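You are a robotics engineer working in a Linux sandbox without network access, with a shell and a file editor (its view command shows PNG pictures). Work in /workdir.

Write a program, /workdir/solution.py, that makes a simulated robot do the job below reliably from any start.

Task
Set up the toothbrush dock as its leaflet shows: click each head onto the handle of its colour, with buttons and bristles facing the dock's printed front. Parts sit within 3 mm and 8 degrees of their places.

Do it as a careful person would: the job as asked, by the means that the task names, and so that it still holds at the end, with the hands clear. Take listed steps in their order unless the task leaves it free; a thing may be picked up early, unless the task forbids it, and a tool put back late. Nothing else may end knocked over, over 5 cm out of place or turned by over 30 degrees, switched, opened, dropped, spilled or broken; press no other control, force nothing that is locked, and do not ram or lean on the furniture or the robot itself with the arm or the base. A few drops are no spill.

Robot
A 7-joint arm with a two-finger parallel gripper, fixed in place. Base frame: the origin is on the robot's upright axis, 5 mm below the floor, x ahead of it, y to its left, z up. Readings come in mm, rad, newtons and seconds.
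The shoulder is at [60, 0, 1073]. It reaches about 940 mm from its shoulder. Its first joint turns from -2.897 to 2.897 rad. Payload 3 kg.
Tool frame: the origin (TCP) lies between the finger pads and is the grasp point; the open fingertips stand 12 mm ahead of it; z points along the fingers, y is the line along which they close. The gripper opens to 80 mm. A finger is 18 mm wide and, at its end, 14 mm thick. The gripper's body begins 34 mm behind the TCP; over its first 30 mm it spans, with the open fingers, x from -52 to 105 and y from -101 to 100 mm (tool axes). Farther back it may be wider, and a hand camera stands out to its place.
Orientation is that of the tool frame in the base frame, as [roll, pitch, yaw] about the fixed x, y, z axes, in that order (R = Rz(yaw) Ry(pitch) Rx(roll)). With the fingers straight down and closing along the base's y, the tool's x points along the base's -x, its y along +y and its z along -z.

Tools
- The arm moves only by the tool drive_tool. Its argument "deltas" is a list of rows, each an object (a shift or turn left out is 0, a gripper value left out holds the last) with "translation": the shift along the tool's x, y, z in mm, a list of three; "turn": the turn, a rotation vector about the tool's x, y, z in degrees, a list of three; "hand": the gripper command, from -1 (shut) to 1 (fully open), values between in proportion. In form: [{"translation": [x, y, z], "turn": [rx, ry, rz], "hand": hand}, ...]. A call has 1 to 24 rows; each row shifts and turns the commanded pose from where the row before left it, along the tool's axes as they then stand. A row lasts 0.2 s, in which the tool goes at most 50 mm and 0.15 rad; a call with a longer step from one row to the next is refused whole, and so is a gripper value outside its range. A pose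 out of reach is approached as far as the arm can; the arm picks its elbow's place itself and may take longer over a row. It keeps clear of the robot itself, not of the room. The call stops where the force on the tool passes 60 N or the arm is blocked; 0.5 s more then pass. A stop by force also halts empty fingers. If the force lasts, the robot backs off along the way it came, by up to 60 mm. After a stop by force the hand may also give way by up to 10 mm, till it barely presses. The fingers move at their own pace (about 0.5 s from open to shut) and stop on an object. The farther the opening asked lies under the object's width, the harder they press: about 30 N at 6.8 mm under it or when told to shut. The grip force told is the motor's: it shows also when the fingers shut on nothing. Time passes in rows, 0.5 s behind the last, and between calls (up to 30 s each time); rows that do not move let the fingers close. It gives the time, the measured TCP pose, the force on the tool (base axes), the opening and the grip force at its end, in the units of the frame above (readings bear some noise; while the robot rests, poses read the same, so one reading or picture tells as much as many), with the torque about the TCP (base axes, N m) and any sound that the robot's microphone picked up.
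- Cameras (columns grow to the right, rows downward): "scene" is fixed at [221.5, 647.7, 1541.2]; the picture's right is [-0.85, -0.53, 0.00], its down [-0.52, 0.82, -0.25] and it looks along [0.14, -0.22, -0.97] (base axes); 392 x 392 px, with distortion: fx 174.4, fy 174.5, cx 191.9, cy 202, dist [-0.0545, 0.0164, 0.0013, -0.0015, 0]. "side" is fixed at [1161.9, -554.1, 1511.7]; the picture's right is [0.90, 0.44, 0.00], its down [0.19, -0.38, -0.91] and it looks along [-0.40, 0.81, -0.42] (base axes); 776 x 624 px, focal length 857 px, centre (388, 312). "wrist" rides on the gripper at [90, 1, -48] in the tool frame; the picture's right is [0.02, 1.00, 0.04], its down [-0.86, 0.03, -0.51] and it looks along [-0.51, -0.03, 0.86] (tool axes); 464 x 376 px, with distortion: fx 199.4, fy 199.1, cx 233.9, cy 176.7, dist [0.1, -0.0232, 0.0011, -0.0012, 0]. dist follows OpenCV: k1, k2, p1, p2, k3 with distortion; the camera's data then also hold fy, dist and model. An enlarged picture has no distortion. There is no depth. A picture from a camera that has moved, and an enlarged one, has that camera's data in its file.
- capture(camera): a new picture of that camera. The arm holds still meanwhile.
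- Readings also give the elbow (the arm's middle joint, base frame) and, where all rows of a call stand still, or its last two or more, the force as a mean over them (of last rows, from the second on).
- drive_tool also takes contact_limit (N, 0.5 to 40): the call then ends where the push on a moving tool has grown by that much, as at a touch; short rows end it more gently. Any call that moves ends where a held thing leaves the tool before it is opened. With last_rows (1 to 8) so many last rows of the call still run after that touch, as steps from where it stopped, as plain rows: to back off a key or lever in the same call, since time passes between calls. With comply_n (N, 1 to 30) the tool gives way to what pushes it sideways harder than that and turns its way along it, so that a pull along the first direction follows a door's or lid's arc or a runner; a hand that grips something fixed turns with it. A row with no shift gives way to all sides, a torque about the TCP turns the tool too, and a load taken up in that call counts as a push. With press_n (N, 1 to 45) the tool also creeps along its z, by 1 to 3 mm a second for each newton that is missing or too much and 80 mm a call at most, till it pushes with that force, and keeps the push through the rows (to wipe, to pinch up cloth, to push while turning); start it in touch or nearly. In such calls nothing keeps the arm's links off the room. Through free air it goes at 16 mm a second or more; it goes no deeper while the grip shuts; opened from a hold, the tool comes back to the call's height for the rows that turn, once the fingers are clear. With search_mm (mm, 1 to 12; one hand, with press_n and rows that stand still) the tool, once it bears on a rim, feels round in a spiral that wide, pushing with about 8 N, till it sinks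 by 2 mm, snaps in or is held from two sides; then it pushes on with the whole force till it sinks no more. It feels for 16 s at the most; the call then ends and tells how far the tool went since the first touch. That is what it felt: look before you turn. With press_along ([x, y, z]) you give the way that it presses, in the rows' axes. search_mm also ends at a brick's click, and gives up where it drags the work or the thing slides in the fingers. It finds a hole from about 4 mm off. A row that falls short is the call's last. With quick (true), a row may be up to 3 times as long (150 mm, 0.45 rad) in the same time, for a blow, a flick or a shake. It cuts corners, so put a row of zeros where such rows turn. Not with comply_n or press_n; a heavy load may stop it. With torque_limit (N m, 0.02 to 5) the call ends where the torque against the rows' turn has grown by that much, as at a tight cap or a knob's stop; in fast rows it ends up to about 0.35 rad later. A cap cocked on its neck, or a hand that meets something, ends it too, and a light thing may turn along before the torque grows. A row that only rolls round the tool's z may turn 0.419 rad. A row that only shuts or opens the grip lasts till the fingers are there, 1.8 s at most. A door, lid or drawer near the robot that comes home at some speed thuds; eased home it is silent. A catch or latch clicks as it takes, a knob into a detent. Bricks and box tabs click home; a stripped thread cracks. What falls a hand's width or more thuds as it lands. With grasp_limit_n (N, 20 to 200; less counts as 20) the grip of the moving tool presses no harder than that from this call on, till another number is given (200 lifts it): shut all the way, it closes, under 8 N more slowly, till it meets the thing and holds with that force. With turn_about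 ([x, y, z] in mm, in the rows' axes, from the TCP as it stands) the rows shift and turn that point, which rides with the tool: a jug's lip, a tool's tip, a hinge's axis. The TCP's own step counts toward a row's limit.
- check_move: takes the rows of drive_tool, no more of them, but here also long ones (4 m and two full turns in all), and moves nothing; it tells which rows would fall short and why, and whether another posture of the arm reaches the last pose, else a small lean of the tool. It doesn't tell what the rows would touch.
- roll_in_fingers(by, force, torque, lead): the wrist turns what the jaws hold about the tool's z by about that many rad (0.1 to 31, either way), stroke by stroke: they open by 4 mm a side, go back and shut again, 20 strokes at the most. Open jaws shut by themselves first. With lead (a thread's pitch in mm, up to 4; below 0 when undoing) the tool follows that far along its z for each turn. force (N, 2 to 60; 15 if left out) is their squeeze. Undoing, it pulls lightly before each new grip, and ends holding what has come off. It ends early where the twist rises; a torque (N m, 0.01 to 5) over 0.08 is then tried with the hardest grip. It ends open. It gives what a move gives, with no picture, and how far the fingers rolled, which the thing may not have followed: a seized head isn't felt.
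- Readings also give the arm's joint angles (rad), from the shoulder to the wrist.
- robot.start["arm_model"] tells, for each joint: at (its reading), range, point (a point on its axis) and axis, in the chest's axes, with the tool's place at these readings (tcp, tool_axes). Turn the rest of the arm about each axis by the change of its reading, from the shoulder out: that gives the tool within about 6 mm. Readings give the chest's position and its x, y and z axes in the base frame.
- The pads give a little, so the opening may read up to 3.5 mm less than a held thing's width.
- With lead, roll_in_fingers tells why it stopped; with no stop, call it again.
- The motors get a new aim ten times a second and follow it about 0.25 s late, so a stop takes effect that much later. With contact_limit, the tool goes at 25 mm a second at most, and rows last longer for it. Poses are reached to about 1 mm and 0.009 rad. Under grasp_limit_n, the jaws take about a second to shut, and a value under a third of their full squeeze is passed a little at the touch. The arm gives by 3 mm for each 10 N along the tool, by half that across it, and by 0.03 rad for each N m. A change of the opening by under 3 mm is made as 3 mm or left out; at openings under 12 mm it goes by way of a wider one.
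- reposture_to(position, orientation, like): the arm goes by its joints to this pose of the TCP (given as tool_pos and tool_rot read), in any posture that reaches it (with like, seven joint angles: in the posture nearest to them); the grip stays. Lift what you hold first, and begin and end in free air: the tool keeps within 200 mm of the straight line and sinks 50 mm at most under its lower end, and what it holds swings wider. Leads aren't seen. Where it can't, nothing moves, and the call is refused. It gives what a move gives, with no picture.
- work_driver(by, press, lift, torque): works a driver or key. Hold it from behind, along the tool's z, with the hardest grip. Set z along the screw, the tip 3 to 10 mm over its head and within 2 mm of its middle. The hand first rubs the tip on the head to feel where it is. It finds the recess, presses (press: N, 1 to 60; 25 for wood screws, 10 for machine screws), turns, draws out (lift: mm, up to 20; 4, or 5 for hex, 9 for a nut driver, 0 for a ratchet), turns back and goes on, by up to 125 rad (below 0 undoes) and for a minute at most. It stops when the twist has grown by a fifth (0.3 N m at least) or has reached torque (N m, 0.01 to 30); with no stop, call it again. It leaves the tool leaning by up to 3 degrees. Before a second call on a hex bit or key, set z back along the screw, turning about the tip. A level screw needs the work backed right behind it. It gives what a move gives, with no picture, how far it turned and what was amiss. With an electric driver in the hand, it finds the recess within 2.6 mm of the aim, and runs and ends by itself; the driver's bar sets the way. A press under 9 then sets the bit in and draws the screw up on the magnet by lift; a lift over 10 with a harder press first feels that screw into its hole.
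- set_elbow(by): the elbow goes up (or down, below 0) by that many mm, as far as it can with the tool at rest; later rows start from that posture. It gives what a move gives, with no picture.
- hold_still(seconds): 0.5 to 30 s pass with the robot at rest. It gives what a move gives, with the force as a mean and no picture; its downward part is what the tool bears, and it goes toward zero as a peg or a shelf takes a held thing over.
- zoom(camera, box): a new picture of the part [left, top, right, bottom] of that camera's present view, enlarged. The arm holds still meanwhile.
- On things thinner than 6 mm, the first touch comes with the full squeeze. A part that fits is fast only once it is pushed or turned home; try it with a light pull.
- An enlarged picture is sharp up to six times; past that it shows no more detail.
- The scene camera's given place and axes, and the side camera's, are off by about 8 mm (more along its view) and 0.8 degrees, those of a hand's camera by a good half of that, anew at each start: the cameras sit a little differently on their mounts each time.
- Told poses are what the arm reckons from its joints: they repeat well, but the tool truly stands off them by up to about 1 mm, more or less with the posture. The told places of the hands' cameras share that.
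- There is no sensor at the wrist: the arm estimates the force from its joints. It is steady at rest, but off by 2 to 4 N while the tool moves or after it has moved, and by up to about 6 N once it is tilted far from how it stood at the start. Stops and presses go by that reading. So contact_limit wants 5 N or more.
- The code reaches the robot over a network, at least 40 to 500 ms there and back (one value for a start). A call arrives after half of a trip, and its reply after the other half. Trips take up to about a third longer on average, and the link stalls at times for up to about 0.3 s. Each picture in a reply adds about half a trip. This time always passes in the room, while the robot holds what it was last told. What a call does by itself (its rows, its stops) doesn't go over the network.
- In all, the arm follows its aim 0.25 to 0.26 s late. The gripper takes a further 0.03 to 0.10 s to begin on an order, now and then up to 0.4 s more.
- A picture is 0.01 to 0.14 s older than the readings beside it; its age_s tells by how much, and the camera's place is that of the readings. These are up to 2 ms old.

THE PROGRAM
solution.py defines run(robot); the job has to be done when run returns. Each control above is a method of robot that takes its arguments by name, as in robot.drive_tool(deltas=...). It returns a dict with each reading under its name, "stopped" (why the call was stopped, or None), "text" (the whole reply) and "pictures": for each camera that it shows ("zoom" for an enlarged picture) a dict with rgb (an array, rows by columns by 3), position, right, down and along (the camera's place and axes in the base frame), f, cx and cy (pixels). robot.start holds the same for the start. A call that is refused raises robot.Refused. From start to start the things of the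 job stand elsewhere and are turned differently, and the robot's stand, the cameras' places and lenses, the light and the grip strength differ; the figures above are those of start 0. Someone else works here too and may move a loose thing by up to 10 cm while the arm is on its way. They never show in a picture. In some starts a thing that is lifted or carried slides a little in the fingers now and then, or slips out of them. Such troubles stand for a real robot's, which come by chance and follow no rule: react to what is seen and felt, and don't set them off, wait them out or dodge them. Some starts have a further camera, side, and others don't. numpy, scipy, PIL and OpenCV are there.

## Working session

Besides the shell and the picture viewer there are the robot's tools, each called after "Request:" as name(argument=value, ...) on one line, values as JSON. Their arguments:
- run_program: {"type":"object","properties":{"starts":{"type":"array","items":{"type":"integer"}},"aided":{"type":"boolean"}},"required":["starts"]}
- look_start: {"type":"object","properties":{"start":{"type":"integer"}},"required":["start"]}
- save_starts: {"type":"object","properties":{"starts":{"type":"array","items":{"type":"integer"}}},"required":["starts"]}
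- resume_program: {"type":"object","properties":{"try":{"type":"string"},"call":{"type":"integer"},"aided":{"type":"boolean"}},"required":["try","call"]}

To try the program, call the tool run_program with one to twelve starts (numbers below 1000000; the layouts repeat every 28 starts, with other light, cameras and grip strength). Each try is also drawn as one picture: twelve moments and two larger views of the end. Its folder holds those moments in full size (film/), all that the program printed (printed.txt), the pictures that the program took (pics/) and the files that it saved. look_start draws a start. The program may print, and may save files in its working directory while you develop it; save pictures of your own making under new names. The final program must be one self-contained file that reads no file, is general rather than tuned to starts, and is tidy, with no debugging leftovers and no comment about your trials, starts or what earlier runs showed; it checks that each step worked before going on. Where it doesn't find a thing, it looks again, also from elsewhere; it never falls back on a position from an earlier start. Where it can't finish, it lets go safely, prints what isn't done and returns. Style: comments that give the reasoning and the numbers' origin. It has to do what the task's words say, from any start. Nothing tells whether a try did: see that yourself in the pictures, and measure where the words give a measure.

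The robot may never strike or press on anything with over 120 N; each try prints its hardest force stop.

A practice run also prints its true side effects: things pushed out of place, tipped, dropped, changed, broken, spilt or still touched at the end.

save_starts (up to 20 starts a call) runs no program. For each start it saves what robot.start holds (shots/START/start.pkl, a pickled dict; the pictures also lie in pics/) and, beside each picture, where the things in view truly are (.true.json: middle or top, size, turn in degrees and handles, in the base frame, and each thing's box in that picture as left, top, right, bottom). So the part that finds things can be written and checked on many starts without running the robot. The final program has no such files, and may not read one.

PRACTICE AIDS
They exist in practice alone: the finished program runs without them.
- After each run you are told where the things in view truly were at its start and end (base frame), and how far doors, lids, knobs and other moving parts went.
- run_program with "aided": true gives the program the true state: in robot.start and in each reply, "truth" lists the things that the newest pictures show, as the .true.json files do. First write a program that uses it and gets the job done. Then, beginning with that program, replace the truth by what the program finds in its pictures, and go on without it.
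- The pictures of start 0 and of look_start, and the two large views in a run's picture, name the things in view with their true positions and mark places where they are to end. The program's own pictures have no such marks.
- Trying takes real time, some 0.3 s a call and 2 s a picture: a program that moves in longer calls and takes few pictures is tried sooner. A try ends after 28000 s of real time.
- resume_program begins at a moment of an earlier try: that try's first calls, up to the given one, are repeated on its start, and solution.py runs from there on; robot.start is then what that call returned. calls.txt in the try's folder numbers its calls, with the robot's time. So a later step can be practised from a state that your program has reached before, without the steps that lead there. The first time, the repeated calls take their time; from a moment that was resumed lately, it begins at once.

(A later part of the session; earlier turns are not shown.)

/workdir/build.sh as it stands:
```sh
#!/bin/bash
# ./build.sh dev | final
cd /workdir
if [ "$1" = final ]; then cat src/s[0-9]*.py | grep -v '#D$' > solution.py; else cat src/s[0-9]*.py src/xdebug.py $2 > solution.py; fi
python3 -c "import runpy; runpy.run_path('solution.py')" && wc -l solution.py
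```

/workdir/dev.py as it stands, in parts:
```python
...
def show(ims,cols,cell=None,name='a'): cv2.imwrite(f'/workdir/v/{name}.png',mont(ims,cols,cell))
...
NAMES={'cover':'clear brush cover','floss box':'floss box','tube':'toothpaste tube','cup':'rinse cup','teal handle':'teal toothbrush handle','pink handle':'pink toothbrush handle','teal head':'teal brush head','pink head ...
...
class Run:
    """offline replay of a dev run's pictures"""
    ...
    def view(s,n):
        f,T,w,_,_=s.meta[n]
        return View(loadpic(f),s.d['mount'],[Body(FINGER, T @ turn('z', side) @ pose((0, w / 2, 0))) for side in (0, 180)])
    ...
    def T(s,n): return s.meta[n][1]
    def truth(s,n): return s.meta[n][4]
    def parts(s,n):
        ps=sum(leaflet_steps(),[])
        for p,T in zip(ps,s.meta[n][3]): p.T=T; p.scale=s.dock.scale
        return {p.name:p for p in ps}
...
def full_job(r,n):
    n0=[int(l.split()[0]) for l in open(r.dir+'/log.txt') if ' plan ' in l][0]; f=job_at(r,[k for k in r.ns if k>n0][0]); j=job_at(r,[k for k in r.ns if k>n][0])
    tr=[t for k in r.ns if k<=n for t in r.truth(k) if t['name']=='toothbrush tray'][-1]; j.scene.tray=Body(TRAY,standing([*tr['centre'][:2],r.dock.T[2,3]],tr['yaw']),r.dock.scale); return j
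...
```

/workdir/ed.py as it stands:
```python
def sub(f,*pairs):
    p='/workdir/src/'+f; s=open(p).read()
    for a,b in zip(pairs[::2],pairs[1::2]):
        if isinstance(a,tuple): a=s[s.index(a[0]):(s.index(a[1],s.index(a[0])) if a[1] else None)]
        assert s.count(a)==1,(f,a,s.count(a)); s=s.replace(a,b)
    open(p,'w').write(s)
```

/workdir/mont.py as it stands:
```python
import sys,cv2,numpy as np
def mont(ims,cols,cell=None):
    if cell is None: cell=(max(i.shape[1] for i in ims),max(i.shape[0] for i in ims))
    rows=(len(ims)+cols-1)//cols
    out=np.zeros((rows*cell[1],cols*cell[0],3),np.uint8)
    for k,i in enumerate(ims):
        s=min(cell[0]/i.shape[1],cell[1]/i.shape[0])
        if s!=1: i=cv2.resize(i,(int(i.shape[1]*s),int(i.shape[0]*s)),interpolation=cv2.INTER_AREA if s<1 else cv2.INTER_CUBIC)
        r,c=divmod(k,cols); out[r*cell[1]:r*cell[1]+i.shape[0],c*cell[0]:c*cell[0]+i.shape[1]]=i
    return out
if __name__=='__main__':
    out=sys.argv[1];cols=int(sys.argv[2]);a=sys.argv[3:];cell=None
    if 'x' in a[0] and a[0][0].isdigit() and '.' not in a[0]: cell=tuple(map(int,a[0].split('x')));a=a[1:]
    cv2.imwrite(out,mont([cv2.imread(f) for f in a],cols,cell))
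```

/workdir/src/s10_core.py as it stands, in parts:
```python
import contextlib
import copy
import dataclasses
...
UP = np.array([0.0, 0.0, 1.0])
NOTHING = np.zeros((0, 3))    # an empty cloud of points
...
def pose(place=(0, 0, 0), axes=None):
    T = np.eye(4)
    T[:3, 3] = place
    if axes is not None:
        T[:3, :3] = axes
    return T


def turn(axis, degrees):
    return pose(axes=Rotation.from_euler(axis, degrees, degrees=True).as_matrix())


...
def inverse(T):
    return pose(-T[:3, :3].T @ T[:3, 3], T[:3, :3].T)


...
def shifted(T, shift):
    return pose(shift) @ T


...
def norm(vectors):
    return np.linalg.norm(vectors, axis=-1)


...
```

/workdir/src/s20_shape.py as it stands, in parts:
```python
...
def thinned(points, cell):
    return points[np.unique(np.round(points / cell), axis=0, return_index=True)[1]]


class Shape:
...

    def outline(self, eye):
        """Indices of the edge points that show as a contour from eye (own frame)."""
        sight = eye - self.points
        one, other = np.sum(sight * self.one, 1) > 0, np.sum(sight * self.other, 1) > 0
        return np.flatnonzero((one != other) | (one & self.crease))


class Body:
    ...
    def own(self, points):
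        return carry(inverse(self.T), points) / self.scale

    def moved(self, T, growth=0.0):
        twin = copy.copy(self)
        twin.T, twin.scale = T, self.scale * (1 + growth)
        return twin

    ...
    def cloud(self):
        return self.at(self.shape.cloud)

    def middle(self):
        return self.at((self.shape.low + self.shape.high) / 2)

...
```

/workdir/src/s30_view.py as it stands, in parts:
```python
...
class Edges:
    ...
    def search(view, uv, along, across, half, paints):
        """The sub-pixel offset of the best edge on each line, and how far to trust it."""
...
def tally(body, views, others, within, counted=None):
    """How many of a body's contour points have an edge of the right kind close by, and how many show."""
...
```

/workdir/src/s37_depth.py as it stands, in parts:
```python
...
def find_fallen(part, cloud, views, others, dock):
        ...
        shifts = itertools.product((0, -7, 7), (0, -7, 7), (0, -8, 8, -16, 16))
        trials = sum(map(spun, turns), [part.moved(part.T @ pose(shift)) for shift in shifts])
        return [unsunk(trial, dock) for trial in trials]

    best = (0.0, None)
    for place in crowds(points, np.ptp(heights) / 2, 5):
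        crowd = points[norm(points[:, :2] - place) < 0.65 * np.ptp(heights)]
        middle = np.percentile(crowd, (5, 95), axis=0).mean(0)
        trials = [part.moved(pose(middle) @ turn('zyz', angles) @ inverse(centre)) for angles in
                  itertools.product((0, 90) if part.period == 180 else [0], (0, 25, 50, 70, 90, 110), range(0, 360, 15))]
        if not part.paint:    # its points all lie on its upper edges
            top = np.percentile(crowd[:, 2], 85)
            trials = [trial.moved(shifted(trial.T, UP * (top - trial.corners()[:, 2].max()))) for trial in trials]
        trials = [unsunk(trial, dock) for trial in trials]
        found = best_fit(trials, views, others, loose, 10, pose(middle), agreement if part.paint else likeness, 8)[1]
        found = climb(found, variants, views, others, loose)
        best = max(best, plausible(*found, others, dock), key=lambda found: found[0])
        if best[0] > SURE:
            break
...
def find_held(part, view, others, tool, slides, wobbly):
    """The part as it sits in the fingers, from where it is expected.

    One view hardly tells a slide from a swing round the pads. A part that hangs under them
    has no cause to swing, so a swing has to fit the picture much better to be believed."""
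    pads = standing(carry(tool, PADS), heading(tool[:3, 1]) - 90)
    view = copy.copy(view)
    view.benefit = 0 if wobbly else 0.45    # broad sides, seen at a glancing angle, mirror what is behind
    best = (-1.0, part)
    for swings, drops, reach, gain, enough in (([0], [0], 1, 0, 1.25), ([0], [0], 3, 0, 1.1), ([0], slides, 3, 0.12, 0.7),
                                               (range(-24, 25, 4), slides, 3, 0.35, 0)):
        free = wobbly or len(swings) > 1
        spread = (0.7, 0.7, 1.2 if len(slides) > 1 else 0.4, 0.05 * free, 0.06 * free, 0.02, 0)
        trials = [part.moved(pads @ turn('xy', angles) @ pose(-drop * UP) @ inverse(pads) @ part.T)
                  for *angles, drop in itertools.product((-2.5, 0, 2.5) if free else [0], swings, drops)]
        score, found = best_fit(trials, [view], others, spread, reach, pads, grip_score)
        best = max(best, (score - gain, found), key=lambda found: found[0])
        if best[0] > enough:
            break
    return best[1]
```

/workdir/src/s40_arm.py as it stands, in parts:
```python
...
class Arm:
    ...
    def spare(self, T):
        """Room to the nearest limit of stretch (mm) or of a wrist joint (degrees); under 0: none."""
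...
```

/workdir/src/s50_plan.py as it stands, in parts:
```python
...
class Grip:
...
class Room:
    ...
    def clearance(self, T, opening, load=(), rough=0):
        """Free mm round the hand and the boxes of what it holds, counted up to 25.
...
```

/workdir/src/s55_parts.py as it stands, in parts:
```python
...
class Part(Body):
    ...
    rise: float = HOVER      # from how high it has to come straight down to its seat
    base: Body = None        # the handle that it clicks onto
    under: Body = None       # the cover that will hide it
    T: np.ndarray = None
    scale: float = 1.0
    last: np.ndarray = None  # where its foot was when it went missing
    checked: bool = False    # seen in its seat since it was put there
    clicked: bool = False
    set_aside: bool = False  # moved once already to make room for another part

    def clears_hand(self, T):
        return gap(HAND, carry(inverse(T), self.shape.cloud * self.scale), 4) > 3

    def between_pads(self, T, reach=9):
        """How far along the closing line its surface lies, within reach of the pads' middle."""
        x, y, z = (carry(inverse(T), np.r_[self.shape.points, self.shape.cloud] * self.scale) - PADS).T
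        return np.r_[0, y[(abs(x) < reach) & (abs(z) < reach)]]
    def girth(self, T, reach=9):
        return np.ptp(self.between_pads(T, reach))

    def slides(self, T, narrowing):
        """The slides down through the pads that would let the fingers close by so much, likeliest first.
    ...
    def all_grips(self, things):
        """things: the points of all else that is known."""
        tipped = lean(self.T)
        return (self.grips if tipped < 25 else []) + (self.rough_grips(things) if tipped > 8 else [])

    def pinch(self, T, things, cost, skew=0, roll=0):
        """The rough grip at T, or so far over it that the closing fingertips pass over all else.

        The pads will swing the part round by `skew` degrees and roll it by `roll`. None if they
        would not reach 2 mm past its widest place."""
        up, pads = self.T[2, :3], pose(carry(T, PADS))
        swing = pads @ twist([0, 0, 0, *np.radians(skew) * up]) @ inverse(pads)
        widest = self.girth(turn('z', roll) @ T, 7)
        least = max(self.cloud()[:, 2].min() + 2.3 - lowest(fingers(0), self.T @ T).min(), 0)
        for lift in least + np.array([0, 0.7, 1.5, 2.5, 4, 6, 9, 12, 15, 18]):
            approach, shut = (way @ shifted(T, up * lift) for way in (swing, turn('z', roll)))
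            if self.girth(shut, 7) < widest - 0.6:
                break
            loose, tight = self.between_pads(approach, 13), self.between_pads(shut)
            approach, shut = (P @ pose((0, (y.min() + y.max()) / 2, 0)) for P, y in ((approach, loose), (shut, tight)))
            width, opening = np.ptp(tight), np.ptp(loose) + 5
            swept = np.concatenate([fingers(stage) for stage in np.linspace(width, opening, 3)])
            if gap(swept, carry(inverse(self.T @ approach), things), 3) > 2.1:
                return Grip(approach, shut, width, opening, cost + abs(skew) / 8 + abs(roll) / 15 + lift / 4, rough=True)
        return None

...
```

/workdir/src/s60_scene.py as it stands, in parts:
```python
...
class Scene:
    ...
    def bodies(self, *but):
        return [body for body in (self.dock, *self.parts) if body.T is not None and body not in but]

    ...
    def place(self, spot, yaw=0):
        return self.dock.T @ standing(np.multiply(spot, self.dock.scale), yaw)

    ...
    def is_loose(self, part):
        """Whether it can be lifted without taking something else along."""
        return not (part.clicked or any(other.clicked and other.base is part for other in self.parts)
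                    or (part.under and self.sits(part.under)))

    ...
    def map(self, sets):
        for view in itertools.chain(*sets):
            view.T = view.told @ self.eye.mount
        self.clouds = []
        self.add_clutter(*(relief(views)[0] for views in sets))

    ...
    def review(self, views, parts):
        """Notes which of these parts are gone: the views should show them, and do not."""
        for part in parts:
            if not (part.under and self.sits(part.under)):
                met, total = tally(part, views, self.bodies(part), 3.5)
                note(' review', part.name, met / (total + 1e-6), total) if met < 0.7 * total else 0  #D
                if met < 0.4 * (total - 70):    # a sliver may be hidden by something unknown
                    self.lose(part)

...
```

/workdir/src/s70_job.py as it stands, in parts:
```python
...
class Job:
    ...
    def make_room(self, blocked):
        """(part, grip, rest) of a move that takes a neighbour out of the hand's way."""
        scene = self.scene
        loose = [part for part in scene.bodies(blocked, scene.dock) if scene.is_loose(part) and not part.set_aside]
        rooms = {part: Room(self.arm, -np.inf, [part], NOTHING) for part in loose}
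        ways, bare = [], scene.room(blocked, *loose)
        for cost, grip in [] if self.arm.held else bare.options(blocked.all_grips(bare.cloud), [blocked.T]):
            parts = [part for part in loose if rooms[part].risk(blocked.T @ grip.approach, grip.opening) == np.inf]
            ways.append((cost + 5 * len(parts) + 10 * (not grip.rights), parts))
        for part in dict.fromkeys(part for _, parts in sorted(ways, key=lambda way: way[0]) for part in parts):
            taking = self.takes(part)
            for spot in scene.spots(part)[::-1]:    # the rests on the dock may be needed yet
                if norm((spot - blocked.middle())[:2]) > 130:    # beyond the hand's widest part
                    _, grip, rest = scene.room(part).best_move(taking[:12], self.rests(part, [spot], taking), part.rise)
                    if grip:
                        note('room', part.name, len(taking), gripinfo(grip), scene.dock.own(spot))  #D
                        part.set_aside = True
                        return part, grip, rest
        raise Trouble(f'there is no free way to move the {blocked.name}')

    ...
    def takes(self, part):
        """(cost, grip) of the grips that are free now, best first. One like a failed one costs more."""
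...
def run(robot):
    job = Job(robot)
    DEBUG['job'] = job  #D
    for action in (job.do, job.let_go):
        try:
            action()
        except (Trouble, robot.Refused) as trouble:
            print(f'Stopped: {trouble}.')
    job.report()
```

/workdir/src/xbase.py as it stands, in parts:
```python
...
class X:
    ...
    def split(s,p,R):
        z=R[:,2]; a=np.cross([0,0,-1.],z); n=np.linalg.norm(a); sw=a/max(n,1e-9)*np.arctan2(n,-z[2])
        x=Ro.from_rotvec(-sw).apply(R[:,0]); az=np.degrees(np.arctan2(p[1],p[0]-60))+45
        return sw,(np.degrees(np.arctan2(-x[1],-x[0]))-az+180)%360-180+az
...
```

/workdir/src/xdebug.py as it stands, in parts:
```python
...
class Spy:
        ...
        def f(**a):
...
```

```bash
cd /workdir && cat > fl.sh <<'E'
for d in runs/$1*; do echo $d; grep -E "DROP|RESULT (FAIL|ok.*True|gone|letgo)|TROUBLE|fallen!|MOVED (yellow|clear|toothbrush|floss|toothpaste|rinse|pink brush|teal brush)| room |solution.py" $d/log.txt | grep -v "TROUBLE the held" | awk '$2=="MOVED" && $0!~/yellow|clear|dock|tray/ && $0~/ 0 tcp/ {next} {k=$0; sub(/^[0-9]+ /,"",k); if(k!=p)print; p=k}' | sed -E 's/ tcp.*//; s/MOVED ([a-z ]+) [0-9.]+ \[[^]]*\]/MOVED \1/; s/\.0+([] ])/\1/g; s/(yellow|brush|toothbrush|toothpaste) //g; s/a move ended early .stopped in //; s/RESULT //' | cut -c1-${2:-80} | head -${3:-60}; done
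E
bash fl.sh 027
```

```text
runs/027_start56
70 DROP right head 17 40 [-293.5 0.7 110.1]
77 MOVED head [294 685 836] 21 90
101 fallen! right head 5 0.94 err -0.8 -0.7 -1.5 yaw 1 tilt 90/90
101 room tube 36 [-180 10 0 0 88.8] [-444.7 19.6 3]
128 room floss box 18 [0 -10 0 0 35.5] [-62 -34 20]
225 ok right head True 168
238 DROP right head 13 39 [-91 10.2 133]
246 MOVED dock [546 572 848] -24 0
246 MOVED head [435 604 856] -58 82
269 fallen! right head 5 0.96 err -0.7 -0.4 -2 yaw 1 tilt 82/82
382 ok right head True 157
395 DROP left head 11 35 [-310.5 -37.8 114.3]
403 MOVED head [251 660 862] 14 0
467 ok left head True 85
481 DROP left head 29 32 [-428.3 -58.7 80.7]
489 MOVED head [166 726 837] -42 95
514 fallen! left head 5 0.90 err -0.4 -0 -1.9 yaw 0 tilt 95/95
514 TROUBLE there is no free way to move the left head
531 FAIL left head True there is no free way to move the left head
544 DROP cover 22 28 [18.1 26.7 114.1]
551 MOVED clear cover [550 710 858] 42 87
573 fallen! cover 5 0.89 err 0 -0.2 -2.6 yaw -0 tilt 93/87
573 TROUBLE there is no free way to move the cover
591 FAIL cover True there is no free way to move the cover
runs/027_start59
71 DROP right head 11 42 [-386.1 8 147.8]
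79 MOVED head [424 481 828] -142 91
79 MOVED head [417 402 828] -143 94
103 fallen! right head 5 0.92 err 0.9 0.2 -0.5 yaw -0 tilt 94/94
114 fallen! left head 5 0.91 err 0.4 -0.5 -0.5 yaw -1 tilt 91/91
114 room cup 22 [60 10 0 0 64] [-427.3 34.8 3.6]
141 room floss box 1 [-90 0 0 0 37] [-221.1 106.7 3.6]
166 room pink head 8 [90 -10 0 0 59] [-271.6 113.8 3.6]
221 room cover 18 [0 -20 15 0 74] [-112 0 28]
285 MOVED head [597 206 843] 71 87
321 ok right head True 263
335 DROP right head 33 37 [-422.5 -4.5 97.8]
343 MOVED head [380 489 827] -97 95
366 fallen! right head 5 0.26 err -2.3 268.1 14.6 yaw 140 tilt 124/95
376 fallen! left head 5 0.23 err 0.6 267.8 14.6 yaw -60 tilt 60/95
399 fallen! right head 5 0.93 err 0.4 0.1 0.4 yaw 1 tilt 88/87
421 fallen! left head 5 0.33 err 10.6 275.9 9.6 yaw -43 tilt 66/95
445 fallen! left head 5 0.85 err 0 -0.5 0.6 yaw -0 tilt 95/95
445 TROUBLE there is no free way to move the right head
462 FAIL right head True there is no free way to move the right head
475 DROP cover 1 17 [-112.4 -1.6 87]
482 MOVED clear cover [468 304 838] 60 90
482 MOVED tube [462 382 839] -111 101
505 fallen! cover 5 0.91 err 0.7 -0.3 -0.3 yaw 0 tilt 90/90
517 TROUBLE the fingers did not close on the cover
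521 MOVED clear cover [469 305 839] 62 92
521 MOVED tube [464 396 832] -97 92
544 fallen! cover 5 0.92 err 0.8 -0.7 -0.5 yaw -0 tilt 87/92
556 TROUBLE the fingers did not close on the cover
560 MOVED clear cover [467 309 839] 71 93
583 fallen! cover 5 0.90 err 0.9 -0.2 -0.2 yaw -0 tilt 94/93
596 TROUBLE the fingers did not close on the cover
622 fallen! cover 5 0.92 err 0.4 0.3 -0.1 yaw 0 tilt 94/93
635 TROUBLE the fingers did not close on the cover
636 FAIL cover True the fingers did not close on the cover
  File "solution.py", line 2012, in run
  File "solution.py", line 1967, in run
  File "solution.py", line 2051, in do
  File "solution.py", line 1750, in takes
  File "solution.py", line 1240, in all_grips
  File "solution.py", line 67, in lean
runs/027_start62
70 DROP right head 48 49 [87.4 23.1 75.7]
78 MOVED head [580 382 884] -38 0
142 ok right head True 86
154 DROP right head 17 39 [-156.4 -12.5 137.7]
162 MOVED dock [499 415 847] -40 0
162 MOVED head [375 493 876] -43 0
225 ok right head True 83
238 DROP left head 2 35 [-404.2 -88.9 85]
245 MOVED head [108 633 836] 47 94
266 fallen! left head 4 0.33 err 16 221 13.2 yaw 143 tilt 99/94
288 fallen! left head 5 0.89 err 0.1 -0.4 -0.6 yaw 1 tilt 94/94
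304 MOVED clear cover [264 654 868] 139 0
320 MOVED head [463 391 851] 62 94
331 MOVED tray [221 630 834] -39 0
338 fallen! left head 5 0.95 err 0.2 -1 -0.2 yaw -0 tilt 94/94
409 ok left head True 184
422 DROP left head 5 34 [44 17.5 136.8]
429 MOVED head [538 390 852] -175 89
452 fallen! left head 5 0.90 err -0.4 -0.5 -0 yaw 0 tilt 90/89
452 room right head 84 [0 0 0 -2.8 56.5] [-334.8 -15.2 3.2]
494 TROUBLE the fingers did not close on the left head
498 MOVED dock [498 413 847] -40 0
498 MOVED head [536 395 851] 179 86
521 fallen! left head 5 0.91 err -0.6 -0.4 0.3 yaw 2 tilt 86/86
521 TROUBLE there is no free way to move the left head
538 FAIL left head True there is no free way to move the left head
542 TROUBLE something near the cover has been moved
585 DROP cover 38 40 [75.4 23.7 118.5]
592 MOVED head [533 402 851] 168 87
592 MOVED clear cover [764 494 841] 104 90
616 fallen! cover 5 0.21 err -157.4 -140.6 38.1 yaw 37 tilt 3/90
649 fallen! cover 5 0.47 err -299.2 175.3 19 yaw 51 tilt 1/90
649 gone cover
649 TROUBLE the cover was not found
666 FAIL cover True the cover was not found
runs/027_start63
71 DROP right head 26 32 [-111.9 -0.3 132.8]
78 MOVED head [561 361 823] 122 91
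101 fallen! right head 5 0.92 err -0.3 0.2 -0.2 yaw -0 tilt 91/91
101 room cup 29 [-60 -10 0 0 59.4] [-317 -63.7 3.3]
157 MOVED head [601 200 841] 18 90
175 fallen! right head 5 0.96 err 0.5 0.7 -0.1 yaw -0 tilt 90/90
245 ok right head True 189
258 DROP right head 1 33 [87.9 23.3 92.2]
295 ok right head True 50
309 DROP left head 28 35 [23 11.4 142.1]
316 MOVED head [677 142 842] -141 94
340 fallen! left head 5 0.73 err 0.3 0.2 -1.1 yaw -0 tilt 94/94
340 TROUBLE there is no free way to move the left head
358 FAIL left head True there is no free way to move the left head
358 room teal handle 628 [120 10 0 0 99.3] [-62 -34 20]
400 DROP cover 14 43 [-278.8 -10.4 141.5]
408 MOVED clear cover [479 441 858] -72 0
493 MOVED head [670 136 842] -143 96
495 ok cover True 137
508 DROP cover 12 32 [-47.3 18.2 155.2]
515 MOVED clear cover [718 214 844] 132 109
538 fallen! cover 5 0.93 err 0.1 -0.4 -0.5 yaw -0 tilt 72/109
538 room right head 22 [0 0 0 -2.7 54.8] [-319.5 5.5 3.3]
567 TROUBLE there is no free way to move the cover
583 FAIL cover True there is no free way to move the cover
```

```bash
cd /workdir && cat > /tmp/t10.py <<'E'
exec(open('/workdir/dev.py').read())
CASES=[('027_start56',514,'left yellow head'),('027_start56',573,'cover'),('027_start59',399,'right yellow head'),('027_start59',445,'left yellow head'),('027_start59',505,'cover'),('027_start62',521,'left yellow head'),('027_start63',340,'left yellow head'),('027_start63',538,'cover')]
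if len(sys.argv)>1:
  ims=[]
  for name,n,pn in CASES:
    r=Run(name); j=full_job(r,n); p=j.P[pn]
    room=j.scene.room(p); G=p.all_grips(room.cloud); f=lambda room,G: sorted([(float(round(room.clearance(p.T@g.approach,g.opening),1)),round(j.arm.spare(p.T@g.approach))) for g in G])[::-1][:3]
    a=f(room,G); bare=j.scene.room(*j.parts); G2=p.all_grips(bare.cloud); b=f(bare,G2); bare.clutter=NOTHING
    print(name[-2:],pn,len(G),len(j.takes(p)),a,len(G2),b,f(bare,G2),r.dock.own(p.middle()).round())
    ims.append(np.uint8(r.view([k for k in r.ns if k<=n][-3]).rgb[...,::-1]))
  show([cv2.resize(i,None,fx=.7,fy=.7) for i in ims],4)
E
python3 /tmp/t10.py 1; sed -n '/^505 plan/,/^517/p' runs/027_start59/log.txt | cut -c1-130;  grep -E "^(556|596|635)  shut" runs/027_start59/log.txt;  sed -n '/^270/,/^300/p' runs/027_start59/log.txt | grep -v push | cut -c1-130; sed -n '/^48[0-9] plan/,/^494/p' runs/027_start62/log.txt | cut -c1-130
```

```text
56 left yellow head 2 0 [(-16.9, 39), (-17.8, 13)] 48 [(2.2, 41), (2.2, 41), (2.2, 41)] [(2.2, 41), (2.2, 41), (2.2, 41)] [-415.  -16.   11.]
56 cover 39 0 [(-5.4, -57), (-5.4, -57), (-6.3, -58)] 39 [(-5.4, -57), (-5.4, -57), (-6.3, -58)] [(25.0, -50), (25.0, -50), (25.0, -53)] [-54. 129.  32.]
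59 right yellow head 45 0 [(-0.1, 59), (-0.6, 33), (-0.6, 33)] 53 [(2.5, 16), (2.5, 12), (2.5, 12)] [(2.5, 16), (2.5, 12), (2.5, 12)] [-39. -33.  27.]
59 left yellow head 24 0 [(-3.5, 30), (-18.0, 20), (-18.0, 20)] 69 [(3.0, 28), (3.0, 27), (3.0, -16)] [(3.0, 28), (3.0, 27), (3.0, -16)] [-390.   23.   12.]
59 cover 19 1 [(2.5, 11), (2.2, 21), (1.2, 2)] 47 [(4.9, 19), (4.9, 19), (4.3, 19)] [(6.4, 23), (6.4, 12), (6.4, 12)] [-199.  -50.   22.]
62 left yellow head 0 0 [] 0 [] [] [42. 11. 28.]
63 left yellow head 0 0 [] 0 [] [] [79.  3. 28.]
63 cover 40 1 [(3.3, -25), (2.9, 34), (2.9, 15)] 40 [(3.3, 34), (3.3, -25), (2.9, 34)] [(20.4, 34), (20.4, 34), (20.4, 15)] [37. 80. 29.]
505 plan cover 1 20.91 [-90.0 56.1 0.0 0.0 68.0] [-112.0 0.0 28.0] 0.00
509  review toothpaste tube 0.51 191.49
510  see [-0.9 0.1 0.6 -1.1 0.5 -0.4] 0.87 err 0.4 0.4 0.6 yaw 1 tilt 89/90
513  see [0.1 0.7 -0.1 1.0 -0.8 0.5] 0.89 err 0.7 0.8 -0.4 yaw -0 tilt 90/90
516  shut 66.70 55.80 23.90
517 TROUBLE the fingers did not close on the cover
270  base [0.1 -0.5 -0.2 -0.0 -0.0 -0.0] 0.90
281 plan right yellow head 1 2.66 [0.0 0.0 0.0 -2.9 59.0] [88.0 24.0 28.0] 0.01
285 MOVED yellow brush head 33.59 [571.0 226.0 878.0] [597.0 206.0 843.0] 71.00 87 tcp [611.4 188.6 942.9]
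286  see [0.0 -0.9 0.8 0.0 0.0 3.9] 0.88 err 0.2 -0.2 1.2 yaw -0 tilt 0/0
289  see [0.2 -0.1 -0.4 0.0 0.0 2.1] 0.91 err 0.5 -0.3 0.8 yaw 2 tilt 0/0
292  shut 11.80 12.80 61.80
295  held [-0.4 -0.6 -0.1 -0.8 0.4 -0.0] 0.92 err 0.1 -0.2 -0.1 yaw 2 tilt 1/1 11.80 62.40
296  base [0.1 -0.3 -0.0 -0.0 -0.0 -0.0] 0.97
298  held [-0.1 -0.8 0.1 -0.9 0.2 0.0] 0.92 err -0.3 -0.8 -0.1 yaw 2 tilt 0/0 11.80 62.30
299  base [0.2 -0.2 -0.1 -0.0 -0.0 -0.0] 0.96
321 inspect right yellow head 2 0.90 0.17 0.40 err -0.1 -0.2 0.3 yaw 2 tilt 0/0
321 RESULT ok right yellow head True 263
326  see [0.1 -0.4 0.4 -0.0 -0.0 -0.3] 0.92 err -0.3 -0.6 0.7 yaw 2 tilt 0/0
329  see [0.0 0.1 -0.0 -0.0 -0.0 -0.0] 0.91 err -0.2 -0.6 0.7 yaw 2 tilt 0/0
332  shut 11.80 12.80 62.20
335 DROP right yellow head 33 37 [-422.5 -4.5 97.8]
336 !! None ['heard: thud']
343 MOVED yellow brush head 44.73 [728.0 161.0 877.0] [380.0 489.0 827.0] -97.00 95 tcp [598.0 192.5 1069.2]
345 dock anew 0.88 [648.0 204.2 816.2]
345  review left yellow head 0.23 314.86
357 found right yellow head 3 0.25 err -12.5 2.0 26.6 yaw 80 tilt 0/95
357 found left yellow head 3 0.25 err -12.5 2.0 26.6 yaw 80 tilt 0/95
357 tray 0.77 [447.2 469.1 816.2] [[445.0, 468.0, 826.0]]
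357 fallen? right yellow head 0.57 err -4.3 263.7 13.9 yaw -82 tilt 46/95
366 fallen! right yellow head 5 0.26 err -2.3 268.1 14.6 yaw 140 tilt 124/95
366 fallen? left yellow head 0.57 err -4.3 263.7 13.9 yaw -82 tilt 46/95
376 fallen! left yellow head 5 0.23 err 0.6 267.8 14.6 yaw -60 tilt 60/95
388 found right yellow head 3 0.31 err -25.2 9.7 27.2 yaw -132 tilt 0/87
388 found left yellow head 3 0.31 err -25.2 9.7 27.2 yaw -132 tilt 0/87
388 tray 0.70 [444.3 467.8 816.2] []
388 fallen? right yellow head 0.88 err 0.3 0.6 -0.3 yaw -0 tilt 85/87
393 unwind [0.4 -0.5 0.0 2.5 0.0 1.2 0.0] [0.4 -0.4 0.0 2.2 0.0 1.3 -0.0] |joint angles: [0.414, -0.447, 0.03, 2.244, 0.01, 1.342,
399 fallen! right yellow head 5 0.93 err 0.4 0.1 0.4 yaw 1 tilt 88/87
399 fallen? left yellow head 0.00 None
412 found left yellow head 3 0.28 err -22.9 -1.9 26.2 yaw 139 tilt 0/95
412 tray 0.74 [446.8 468.5 816.1] [[445.0, 468.0, 826.0]]
412 fallen? left yellow head 0.59 err 9.4 277.1 10.3 yaw -37 tilt 64/95
421 fallen! left yellow head 5 0.33 err 10.6 275.9 9.6 yaw -43 tilt 66/95
433 found left yellow head 3 0.00 None
433 tray 0.71 [445.9 469.9 816.1] []
433 fallen? left yellow head 0.66 err 0.2 -2.7 4.9 yaw 28 tilt 114/95
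435 unwind [0.4 -0.5 0.0 2.5 0.0 1.2 0.0] [0.4 -0.4 0.0 2.2 0.0 1.4 -0.0] : 47.2|joint angles: [0.389, -0.443, 0.01, 2.232, 0.003,
445 fallen! left yellow head 5 0.85 err 0.0 -0.5 0.6 yaw -0 tilt 95/95
445 plan right yellow head 1 inf None None None
445 plan left yellow head 1 inf None None None
445 TROUBLE there is no free way to move the right yellow head
451 dock anew 0.88 [648.1 204.1 816.2]
451 plan right yellow head 1 inf None None None
451 plan left yellow head 1 inf None None None
451 TROUBLE there is no free way to move the right yellow head
456 dock anew 0.88 [648.1 204.3 816.2]
456 plan right yellow head 1 inf None None None
456 plan left yellow head 1 inf None None None
456 TROUBLE there is no free way to move the right yellow head
461 dock anew 0.88 [648.2 204.2 816.2]
461 plan right yellow head 1 inf None None None
461 plan left yellow head 1 inf None None None
461 TROUBLE there is no free way to move the right yellow head
462 RESULT FAIL right yellow head True there is no free way to move the right yellow head
462 plan cover 1 2.23 [0.0 0.0 0.0 0.0 74.0] [76.0 24.0 20.0] 0.01
467  see [-0.8 -0.7 0.5 -0.0 -0.0 -1.1] 0.82 err -0.4 -0.6 0.3 yaw -1 tilt 0/0
470  see [-0.2 0.1 0.1 0.0 0.0 0.6] 0.83 err -0.6 -0.5 0.5 yaw -1 tilt 0/0
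473  shut 33.10 31.80 24.60
475 DROP cover 1 17 [-112.4 -1.6 87.0]
478 TROUBLE the held thing left the tool
482 MOVED clear brush cover 111.09 [566.0 281.0 885.0] [468.0 304.0 838.0] 60.00 90 tcp [597.7 191.8 1070.8]
482 MOVED toothpaste tube 59.14 [502.0 359.0 876.0] [462.0 382.0 839.0] -111.00 101 tcp [597.7 191.8 1070.8]
484 dock anew 0.89 [648.3 204.2 816.2]
495  review toothpaste tube 0.46 714.07
495 found cover 3 0.43 err 211.7 166.3 20.3 yaw 75 tilt 0/90
495 tray 0.71 [445.6 469.9 816.1] []
495 fallen? cover 0.85 err 1.0 0.2 -1.6 yaw 0 tilt 90/90
505 fallen! cover 5 0.91 err 0.7 -0.3 -0.3 yaw 0 tilt 90/90
505 plan cover 1 20.91 [-90.0 56.1 0.0 0.0 68.0] [-112.0 0.0 28.0] 0.00
509  review toothpaste tube 0.51 191.49
510  see [-0.9 0.1 0.6 -1.1 0.5 -0.4] 0.87 err 0.4 0.4 0.6 yaw 1 tilt 89/90
513  see [0.1 0.7 -0.1 1.0 -0.8 0.5] 0.89 err 0.7 0.8 -0.4 yaw -0 tilt 90/90
516  shut 66.70 55.80 23.90
517 TROUBLE the fingers did not close on the cover
521 MOVED clear brush cover 1.73 [468.0 304.0 838.0] [469.0 305.0 839.0] 62.00 92 tcp [597.5 191.2 1070.7]
521 MOVED toothpaste tube 15.78 [462.0 382.0 839.0] [464.0 396.0 832.0] -97.00 92 tcp [597.5 191.2 1070.7]
523 dock anew 0.89 [648.1 204.1 816.2]
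534  review toothpaste tube 0.47 729.08
534 found cover 3 0.46 err 204.4 167.1 21.5 yaw -89 tilt 0/92
534 tray 0.71 [444.4 467.8 816.3] []
534 fallen? cover 0.90 err 2.0 0.4 -3.2 yaw -0 tilt 88/92
544 fallen! cover 5 0.92 err 0.8 -0.7 -0.5 yaw -0 tilt 87/92
544 plan cover 1 26.25 [-90.0 59.0 0.0 0.7 68.0] [-152.7 0.0 48.1] 92.96
548  review toothpaste tube 0.49 199.47
549  see [-1.1 1.5 0.3 0.3 0.6 0.5] 0.93 err 0.7 -0.1 0.9 yaw 0 tilt 93/92
552  see [0.3 -0.7 0.1 -0.3 -0.2 -1.0] 0.94 err 0.6 -0.2 0.4 yaw 0 tilt 93/92
555  shut 62.60 55.80 23.80
556 TROUBLE the fingers did not close on the cover
560 MOVED clear brush cover 4.47 [469.0 305.0 839.0] [467.0 309.0 839.0] 71.00 93 tcp [597.7 192.7 1070.0]
562 dock anew 0.90 [648.1 204.1 816.2]
573  review toothpaste tube 0.43 716.05
573 found cover 3 0.45 err 213.9 168.7 19.7 yaw 43 tilt 0/93
573 tray 0.72 [444.0 467.0 816.3] []
573 fallen? cover 0.86 err 1.4 0.2 -1.5 yaw -0 tilt 93/93
583 fallen! cover 5 0.90 err 0.9 -0.2 -0.2 yaw -0 tilt 94/93
583 plan cover 1 19.78 [90.0 -94.3 -0.0 0.0 68.0] [-112.0 0.0 28.0] 0.00
588  review toothpaste tube 0.49 121.49
589  see [0.4 0.9 -0.2 0.3 -0.4 0.2] 0.92 err 1.0 -0.4 0.6 yaw -1 tilt 95/93
592  see [-0.1 0.1 0.2 -0.3 0.3 -0.4] 0.82 err 0.7 -0.5 0.8 yaw -0 tilt 94/93
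595  shut 65.50 55.80 23.50
596 TROUBLE the fingers did not close on the cover
601 dock anew 0.89 [648.4 203.9 816.2]
612  review toothpaste tube 0.39 722.57
612 found cover 3 0.45 err 210.9 168.6 21.8 yaw 89 tilt 0/93
612 tray 0.70 [443.9 467.5 816.3] []
612 fallen? cover 0.88 err 0.7 1.1 -1.6 yaw 0 tilt 93/93
622 fallen! cover 5 0.92 err 0.4 0.3 -0.1 yaw 0 tilt 94/93
622 plan cover 1 19.65 [90.0 -77.3 -0.0 0.0 68.0] [-112.0 0.0 28.0] 0.00
627  review toothpaste tube 0.65 81.72
628  see [-0.0 0.2 -0.9 -0.3 0.2 -0.9] 0.84 err 1.1 -0.1 0.4 yaw 0 tilt 94/93
631  see [0.3 0.4 0.0 0.3 -0.3 0.2] 0.81 err 1.1 -0.2 0.6 yaw 0 tilt 94/93
634  shut 60.50 55.80 22.60
635 TROUBLE the fingers did not close on the cover
636 RESULT FAIL cover True the fingers did not close on the cover
636 Traceback (most recent call last):
  File "solution.py", line 2012, in run
    try: _run(Spy(robot))
         ~~~~^^^^^^^^^^^^
  File "solution.py", line 1967, in run
    action()
    ~~~~~~^^
  File "solution.py", line 2051, in do
    c,g,T=s.room(part).best_move(self.takes(part),[standing(home[part][:3,3],y) for y in range(0,360,30)])
                                 ~~~~~~~~~~^^^^^^
  File "solution.py", line 1750, in takes
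    for cost, grip in room.options(part.all_grips(room.cloud), [part.T])]
                                   ~~~~~~~~~~~~~~^^^^^^^^^^^^
  File "solution.py", line 1240, in all_grips
    tipped = lean(self.T)
  File "solution.py", line 67, in lean
    return np.degrees(np.arccos(np.clip(T[2, 2], -1, 1)))
                                        ~^^^^^^
TypeError: 'NoneType' object is not subscriptable

636 end 1724.62 400.73 198
482 plan left yellow head 1 44.07 [-85.0 104.9 -0.9 10.1 19.2] [11.3 -18.5 29.6] 89.89
487  see [2.2 -0.3 0.7 -0.1 -1.6 0.3] 0.80 err -0.8 -0.9 0.7 yaw -0 tilt 90/88
490  see [-0.2 -0.9 0.6 -0.3 0.0 0.4] 0.68 err -0.7 -0.4 0.2 yaw -0 tilt 89/88
493  shut 0.00 13.30 0.80
494 TROUBLE the fingers did not close on the left yellow head
```

View /workdir/v/a.png

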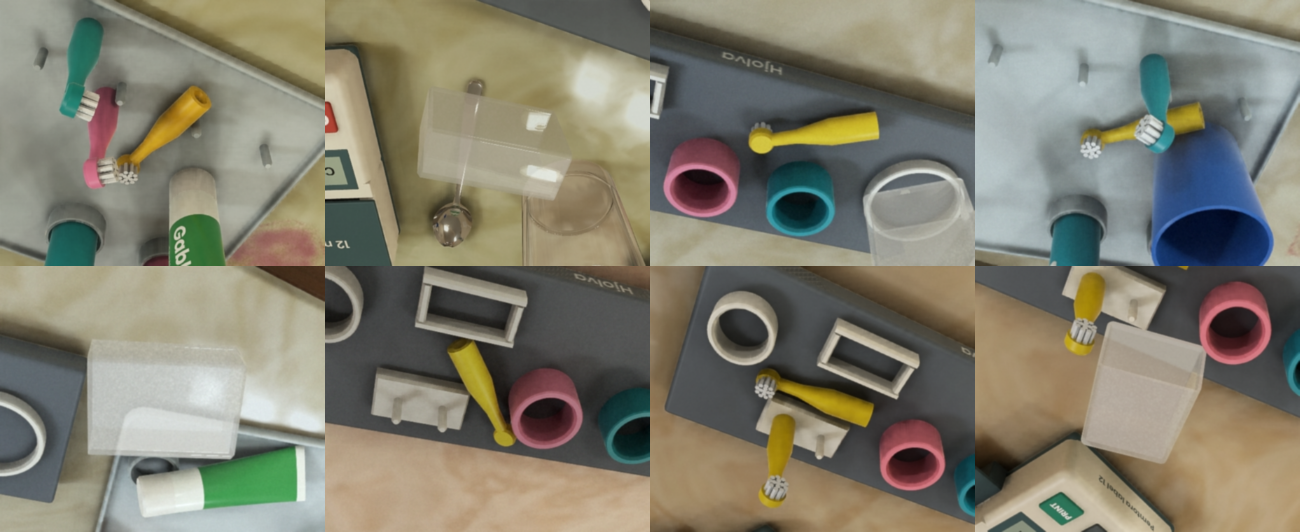

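```bash
cd /workdir && python3 - <<'E'
exec(open('ed.py').read())
sub('s55_parts.py',
"    set_aside: bool = False  # moved once already to make room for another part","    set_aside: int = 0       # how often it has been moved to make room for another part",
"        would not reach 2 mm past its widest place.","        would not reach its widest place; a grip is dear unless they reach 2.5 mm past it.",
"widest = self.girth(turn('z', roll) @ T, 7)","widest = self.girth(turn('z', roll) @ T, 6.5)",
"            if self.girth(shut, 7) < widest - 0.6:\n","            lack = max(widest - self.girth(shut, 6.5), 0)\n            if lack > 0.9:\n",
"                return Grip(approach, shut, width, opening, cost + abs(skew) / 8 + abs(roll) / 15 + lift / 4, rough=True)",
"                cost += abs(skew) / 8 + abs(roll) / 15 + lift / 4 + 25 * lack\n                return Grip(approach, shut, width, opening, cost, rough=True)")
sub('s70_job.py',"scene.is_loose(part) and not part.set_aside]","scene.is_loose(part) and part.set_aside < 3]",
"part.set_aside = True","part.set_aside += 1",
"ways.append((cost + 5 * len(parts) + 10 * (not grip.rights), parts))","ways.append((cost + sum(5 + 5 * part.set_aside for part in parts) + 10 * (not grip.rights), parts))",
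"""                if norm((spot - blocked.middle())[:2]) > 130:    # beyond the hand's widest part""",
"""                # Beyond the hand's widest part, and not just where it already is.
                if norm((spot - blocked.middle())[:2]) > 130 and norm((spot - part.middle())[:2]) > 25:""",
"        except (Trouble, robot.Refused) as trouble:\n","        except Exception as trouble:    # whatever it is, a held part still has to be set down\n")
sub('s60_scene.py',"                met, total = tally(part, views, self.bodies(part), 3.5)\n",
"                # Within 3.5 mm there is mostly some edge or other, but none of the part's colour.\n                met, total = tally(part, views, self.bodies(part), 3.5, part.shape.paint == (part.paint or 'clear'))\n")
E
cat > /tmp/t11.py <<'E'
exec(open('/workdir/dev.py').read())
# review ratios for parts that are truly there / truly gone, over wide views
import collections
R=collections.defaultdict(list)
for name in sys.argv[1:]:
    r=Run(name)
    for n in r.ns:
        v=r.view(n)
        if v.f>330: continue
        P=[p for p in r.parts(n).values() if p.T is not None]; tr=r.truth(n)
        for p in P:
            c=[t for t in tr if t['name']==NAMES.get(p.name,'yellow brush head')]
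            if not c or norm(p.middle()-v.eye)>520 or (p.under and p.under.T is not None and norm(p.under.middle()-p.middle())<20): continue
            d=min(norm(t['centre']-p.middle()) for t in c)
            if 3<d<15: continue
            m,t=tally(p,[v],[r.dock]+[o for o in P if o is not p],3.5,p.shape.paint==(p.paint or 'clear'))
            if t>70: R[p.name.split()[-1],d<3].append((m/t,m<0.4*(t-70),m<0.45*(t-40)))
for k,v in sorted(R.items()): v=np.array(v); print(k[0],k[1],len(v),np.percentile(v[:,0],(0,2,10,50,90,100)),v[:,1:].mean(0))
E
python3 /tmp/t11.py 027_start59 025_start32 > /tmp/o0 & python3 /tmp/t11.py 019_start69 019_start84 019_start67 017_start35 026_start30 > /tmp/o1; wait; cat /tmp/o0 /tmp/o1
```

```text
box False 9 [0.   0.   0.   0.03 0.26 0.29] [0.67 0.78]
box True 116 [0.73 0.86 0.96 1.   1.   1.  ] [0. 0.]
cover False 7 [0.13 0.15 0.2  0.27 0.47 0.68] [0.43 0.86]
cover True 198 [0.59 0.73 0.77 0.88 0.96 0.99] [0. 0.]
cup False 13 [0.03 0.05 0.11 0.14 0.16 0.2 ] [0. 1.]
cup True 40 [0.99 1.   1.   1.   1.   1.  ] [0. 0.]
handle False 27 [0.   0.   0.01 0.31 0.45 0.52] [0.33 0.59]
handle True 365 [0.51 0.73 0.83 0.95 0.99 1.  ] [0. 0.]
head False 195 [0.   0.   0.   0.   0.12 0.32] [0.94 0.98]
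head True 787 [0.51 0.77 0.89 0.96 0.98 1.  ] [0. 0.]
tube False 38 [0.   0.   0.   0.   0.37 0.44] [0.58 0.68]
tube True 108 [0.6  0.71 0.84 0.96 1.   1.  ] [0. 0.]
box True 137 [0.82 0.94 0.99 1.   1.   1.  ] [0. 0.]
cover False 23 [0.42 0.45 0.5  0.59 0.77 0.8 ] [0. 0.]
cover True 114 [0.63 0.68 0.77 0.89 0.96 0.99] [0. 0.]
cup True 45 [0.99 0.99 1.   1.   1.   1.  ] [0. 0.]
handle True 184 [0.47 0.6  0.75 0.9  0.99 1.  ] [0. 0.]
head True 545 [0.   0.77 0.87 0.95 0.98 1.  ] [0. 0.]
tube False 6 [0.   0.   0.   0.   0.   0.01] [1. 1.]
tube True 162 [0.25 0.42 0.56 0.81 0.96 1.  ] [0.   0.01]
```

```bash
cd /workdir && python3 - <<'E'
exec(open('ed.py').read())
sub('s60_scene.py',"met < 0.4 * (total - 70)","met < 0.42 * (total - 45)")
sub('s10_core.py',"import contextlib\n",'''"""Sets up the toothbrush dock in the order of its leaflet.

    2. the two yellow spare heads onto their pegs, bristles to the front
    3. the clear cover over them
    4. toothpaste, floss and cup into their holders
    5. each handle into the socket of its colour, buttons to the front
    6. each coloured head clicked onto its handle, bristles to the front

All measuring is done with the hand camera, by fitting models of the parts to the edges in its
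pictures. The dock serves to calibrate that camera, and sidesteps of it give a relief of whatever
else stands on the counter. The seats have under a millimetre of play, so each part is measured
again in the fingers, in one picture with its seat, and is then lowered by feel. Every step of the
leaflet is inspected before the next begins. A part that has been moved, or has slipped out of the
fingers, is looked for, stood up if it lies, and placed anew.

Lengths are in mm, forces in N and angles in degrees, unless a comment says rad.
"""

import contextlib
''')
E
./build.sh final; awk 'length>120 {print FILENAME": "FNR": "length}' src/s[0-9]*.py | while IFS=': ' read f n l; do sed -n "${n}p" $f | grep -v '#D$' | sed "s|^|$(basename $f):$n:|"; done
```

```text
1974 solution.py
s20_shape.py:72:        self.cloud = thinned(cloud[np.argsort(-np.max(abs(cloud[:, :2]) / self.high[:2], 1), kind='stable')], 3)    # outer walls first
s25_models.py:75:COVER = Shape(('clear', block([(26.4, 14.4, 79.5), (26.4, 14.4, 0), (27.9, 15.9, 0), (27.9, 15.9, 81.5), (0, 0, 81.5)])),
s37_depth.py:198:                  itertools.product((0, 90) if part.period == 180 else [0], (0, 25, 50, 70, 90, 110), range(0, 360, 15))]
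s37_depth.py:237:    for swings, drops, reach, gain, enough in (([0], [0], 1, 0, 1.25), ([0], [0], 3, 0, 1.1), ([0], slides, 3, 0.12, 0.7),
s45_eye.py:43:            if min(map(self.arm.spare, poses)) > 3 and all(room.clearance(P, self.arm.width, self.arm.load) > 20 for P in poses):
s55_parts.py:116:                 [(faces + sides, z, 0) for z in (50, 68)], [(-112, 0, 28), plate[1]], period=180, squeeze=25, push=35, rise=95)
s70_job.py:226:            self.expected, self.slides, grip.width = shifted(self.expected, UP * slides[0]), slides - slides[0], arm.width
```

```bash
cd /workdir && python3 - <<'E'
exec(open('ed.py').read())
sub('s20_shape.py',("        self.cloud = thinned(cloud[np.argsort","\n    def outline"),
"        outer_first = np.argsort(-np.max(abs(cloud[:, :2]) / self.high[:2], 1), kind='stable')\n        self.cloud = thinned(cloud[outer_first], 3)\n")
sub('s25_models.py',"(27.9, 15.9, 0), (27.9, 15.9, 81.5), (0, 0, 81.5)])),\n              creases=True)","(27.9, 15.9, 0), (27.9, 15.9, 81.5),\n                               (0, 0, 81.5)])), creases=True)")
sub('s37_depth.py',("        trials = [part.moved(pose(middle) @ turn('zyz'","        if not part.paint:    # its points"),
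"""        turns = itertools.product((0, 90) if part.period == 180 else [0], (0, 25, 50, 70, 90, 110), range(0, 360, 15))
        trials = [part.moved(pose(middle) @ turn('zyz', angles) @ inverse(centre)) for angles in turns]
""",
("    for swings, drops, reach, gain, enough in","        free = wobbly"),
"""    # Ever wider searches, each with the gain that it has to bring and the score that ends the search.
    for swings, drops, reach, gain, enough in (([0], [0], 1, 0, 1.25),
                                               ([0], [0], 3, 0, 1.1),
                                               ([0], slides, 3, 0.12, 0.7),
                                               (range(-24, 25, 4), slides, 3, 0.35, 0)):
""")
sub('s45_eye.py',"            if min(map(self.arm.spare, poses)) > 3 and all(room.clearance(P, self.arm.width, self.arm.load) > 20 for P in poses):",
"            if (all(self.arm.spare(P) > 3 for P in poses)\n                    and all(room.clearance(P, self.arm.width, self.arm.load) > 20 for P in poses)):")
sub('s55_parts.py',"plate[1]], period=180, squeeze=25","plate[1]],\n                 period=180, squeeze=25")
sub('s70_job.py',"            self.expected, self.slides, grip.width = shifted(self.expected, UP * slides[0]), slides - slides[0], arm.width\n",
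"            self.expected, self.slides = shifted(self.expected, UP * slides[0]), slides - slides[0]\n            grip.width = arm.width\n")
E
./build.sh dev; cat jd.py
```

```text
2045 solution.py
# jd.py RUNGLOB : judge aided runs from the last truth of each thing, and list events
import sys,glob,pickle,re,numpy as np
S={'teal toothbrush handle':(-45,10,92,360),'pink toothbrush handle':(10,10,92,360),'clear brush cover':(76,24,61,180),'floss box':(62,-33,42,180),'toothpaste tube':(128,-22,76,180),'rinse cup':(-112,0,56,1),'teal brush head':(-45,8.8,175.3,360),'pink brush head':(10,8.8,175.3,360)}
for d in sorted(glob.glob(f'/workdir/runs/{sys.argv[1]}*'),key=lambda d:(d[:18],int(d.split('start')[1]))):
    try: D=pickle.load(open(d+'/data.pkl','rb'))
    except Exception as e: print(d,e); continue
    L={}
    for p in D['pics']:
        for t in p[4] or []:
            if 'centre' in t: L[t['name']]=t
    out=[]; w=[0,0]
    if 'toothbrush dock' in L:
      k=L['toothbrush dock']; s=k['size'][0]/310; a=np.radians(k['yaw']); R=np.array([[np.cos(a),-np.sin(a),0],[np.sin(a),np.cos(a),0],[0,0,1]])
      for n,(x,y,z,per) in S.items():
        t=L[n]; e=np.linalg.norm(t['centre']-(R@np.array([x,y,z])*s+[*k['centre'][:2],k['foot_top_z'][0]])); y=max(abs((t['yaw']-k['yaw']+per/2)%per-per/2),t['tilt'])
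        w=np.maximum(w,[e,y])
        if e>2.5 or y>5: out.append(f'{n} {e:.1f} {y:.0f}')
    log=open(d+'/log.txt').read().split('\n')
    print(d.split('/')[-1],'worst %.1f %.0f'%tuple(w),out[:3],'snaps',sum('snap' in l for l in log),log[-2].split()[0],open(d+'/printed.txt').read()[:70].replace('\n','|'))
    ev=[l for l in log if re.search('TROUBLE|MOVED|fallen!|!!|Error',l) and 'snap' not in l and 'so far' not in l[:28] and 'left the tool' not in l[:70]*('!!' in l)]
    for l in ev[:9]: print('    ',l[:int(sys.argv[2]) if len(sys.argv)>2 else 130])
```

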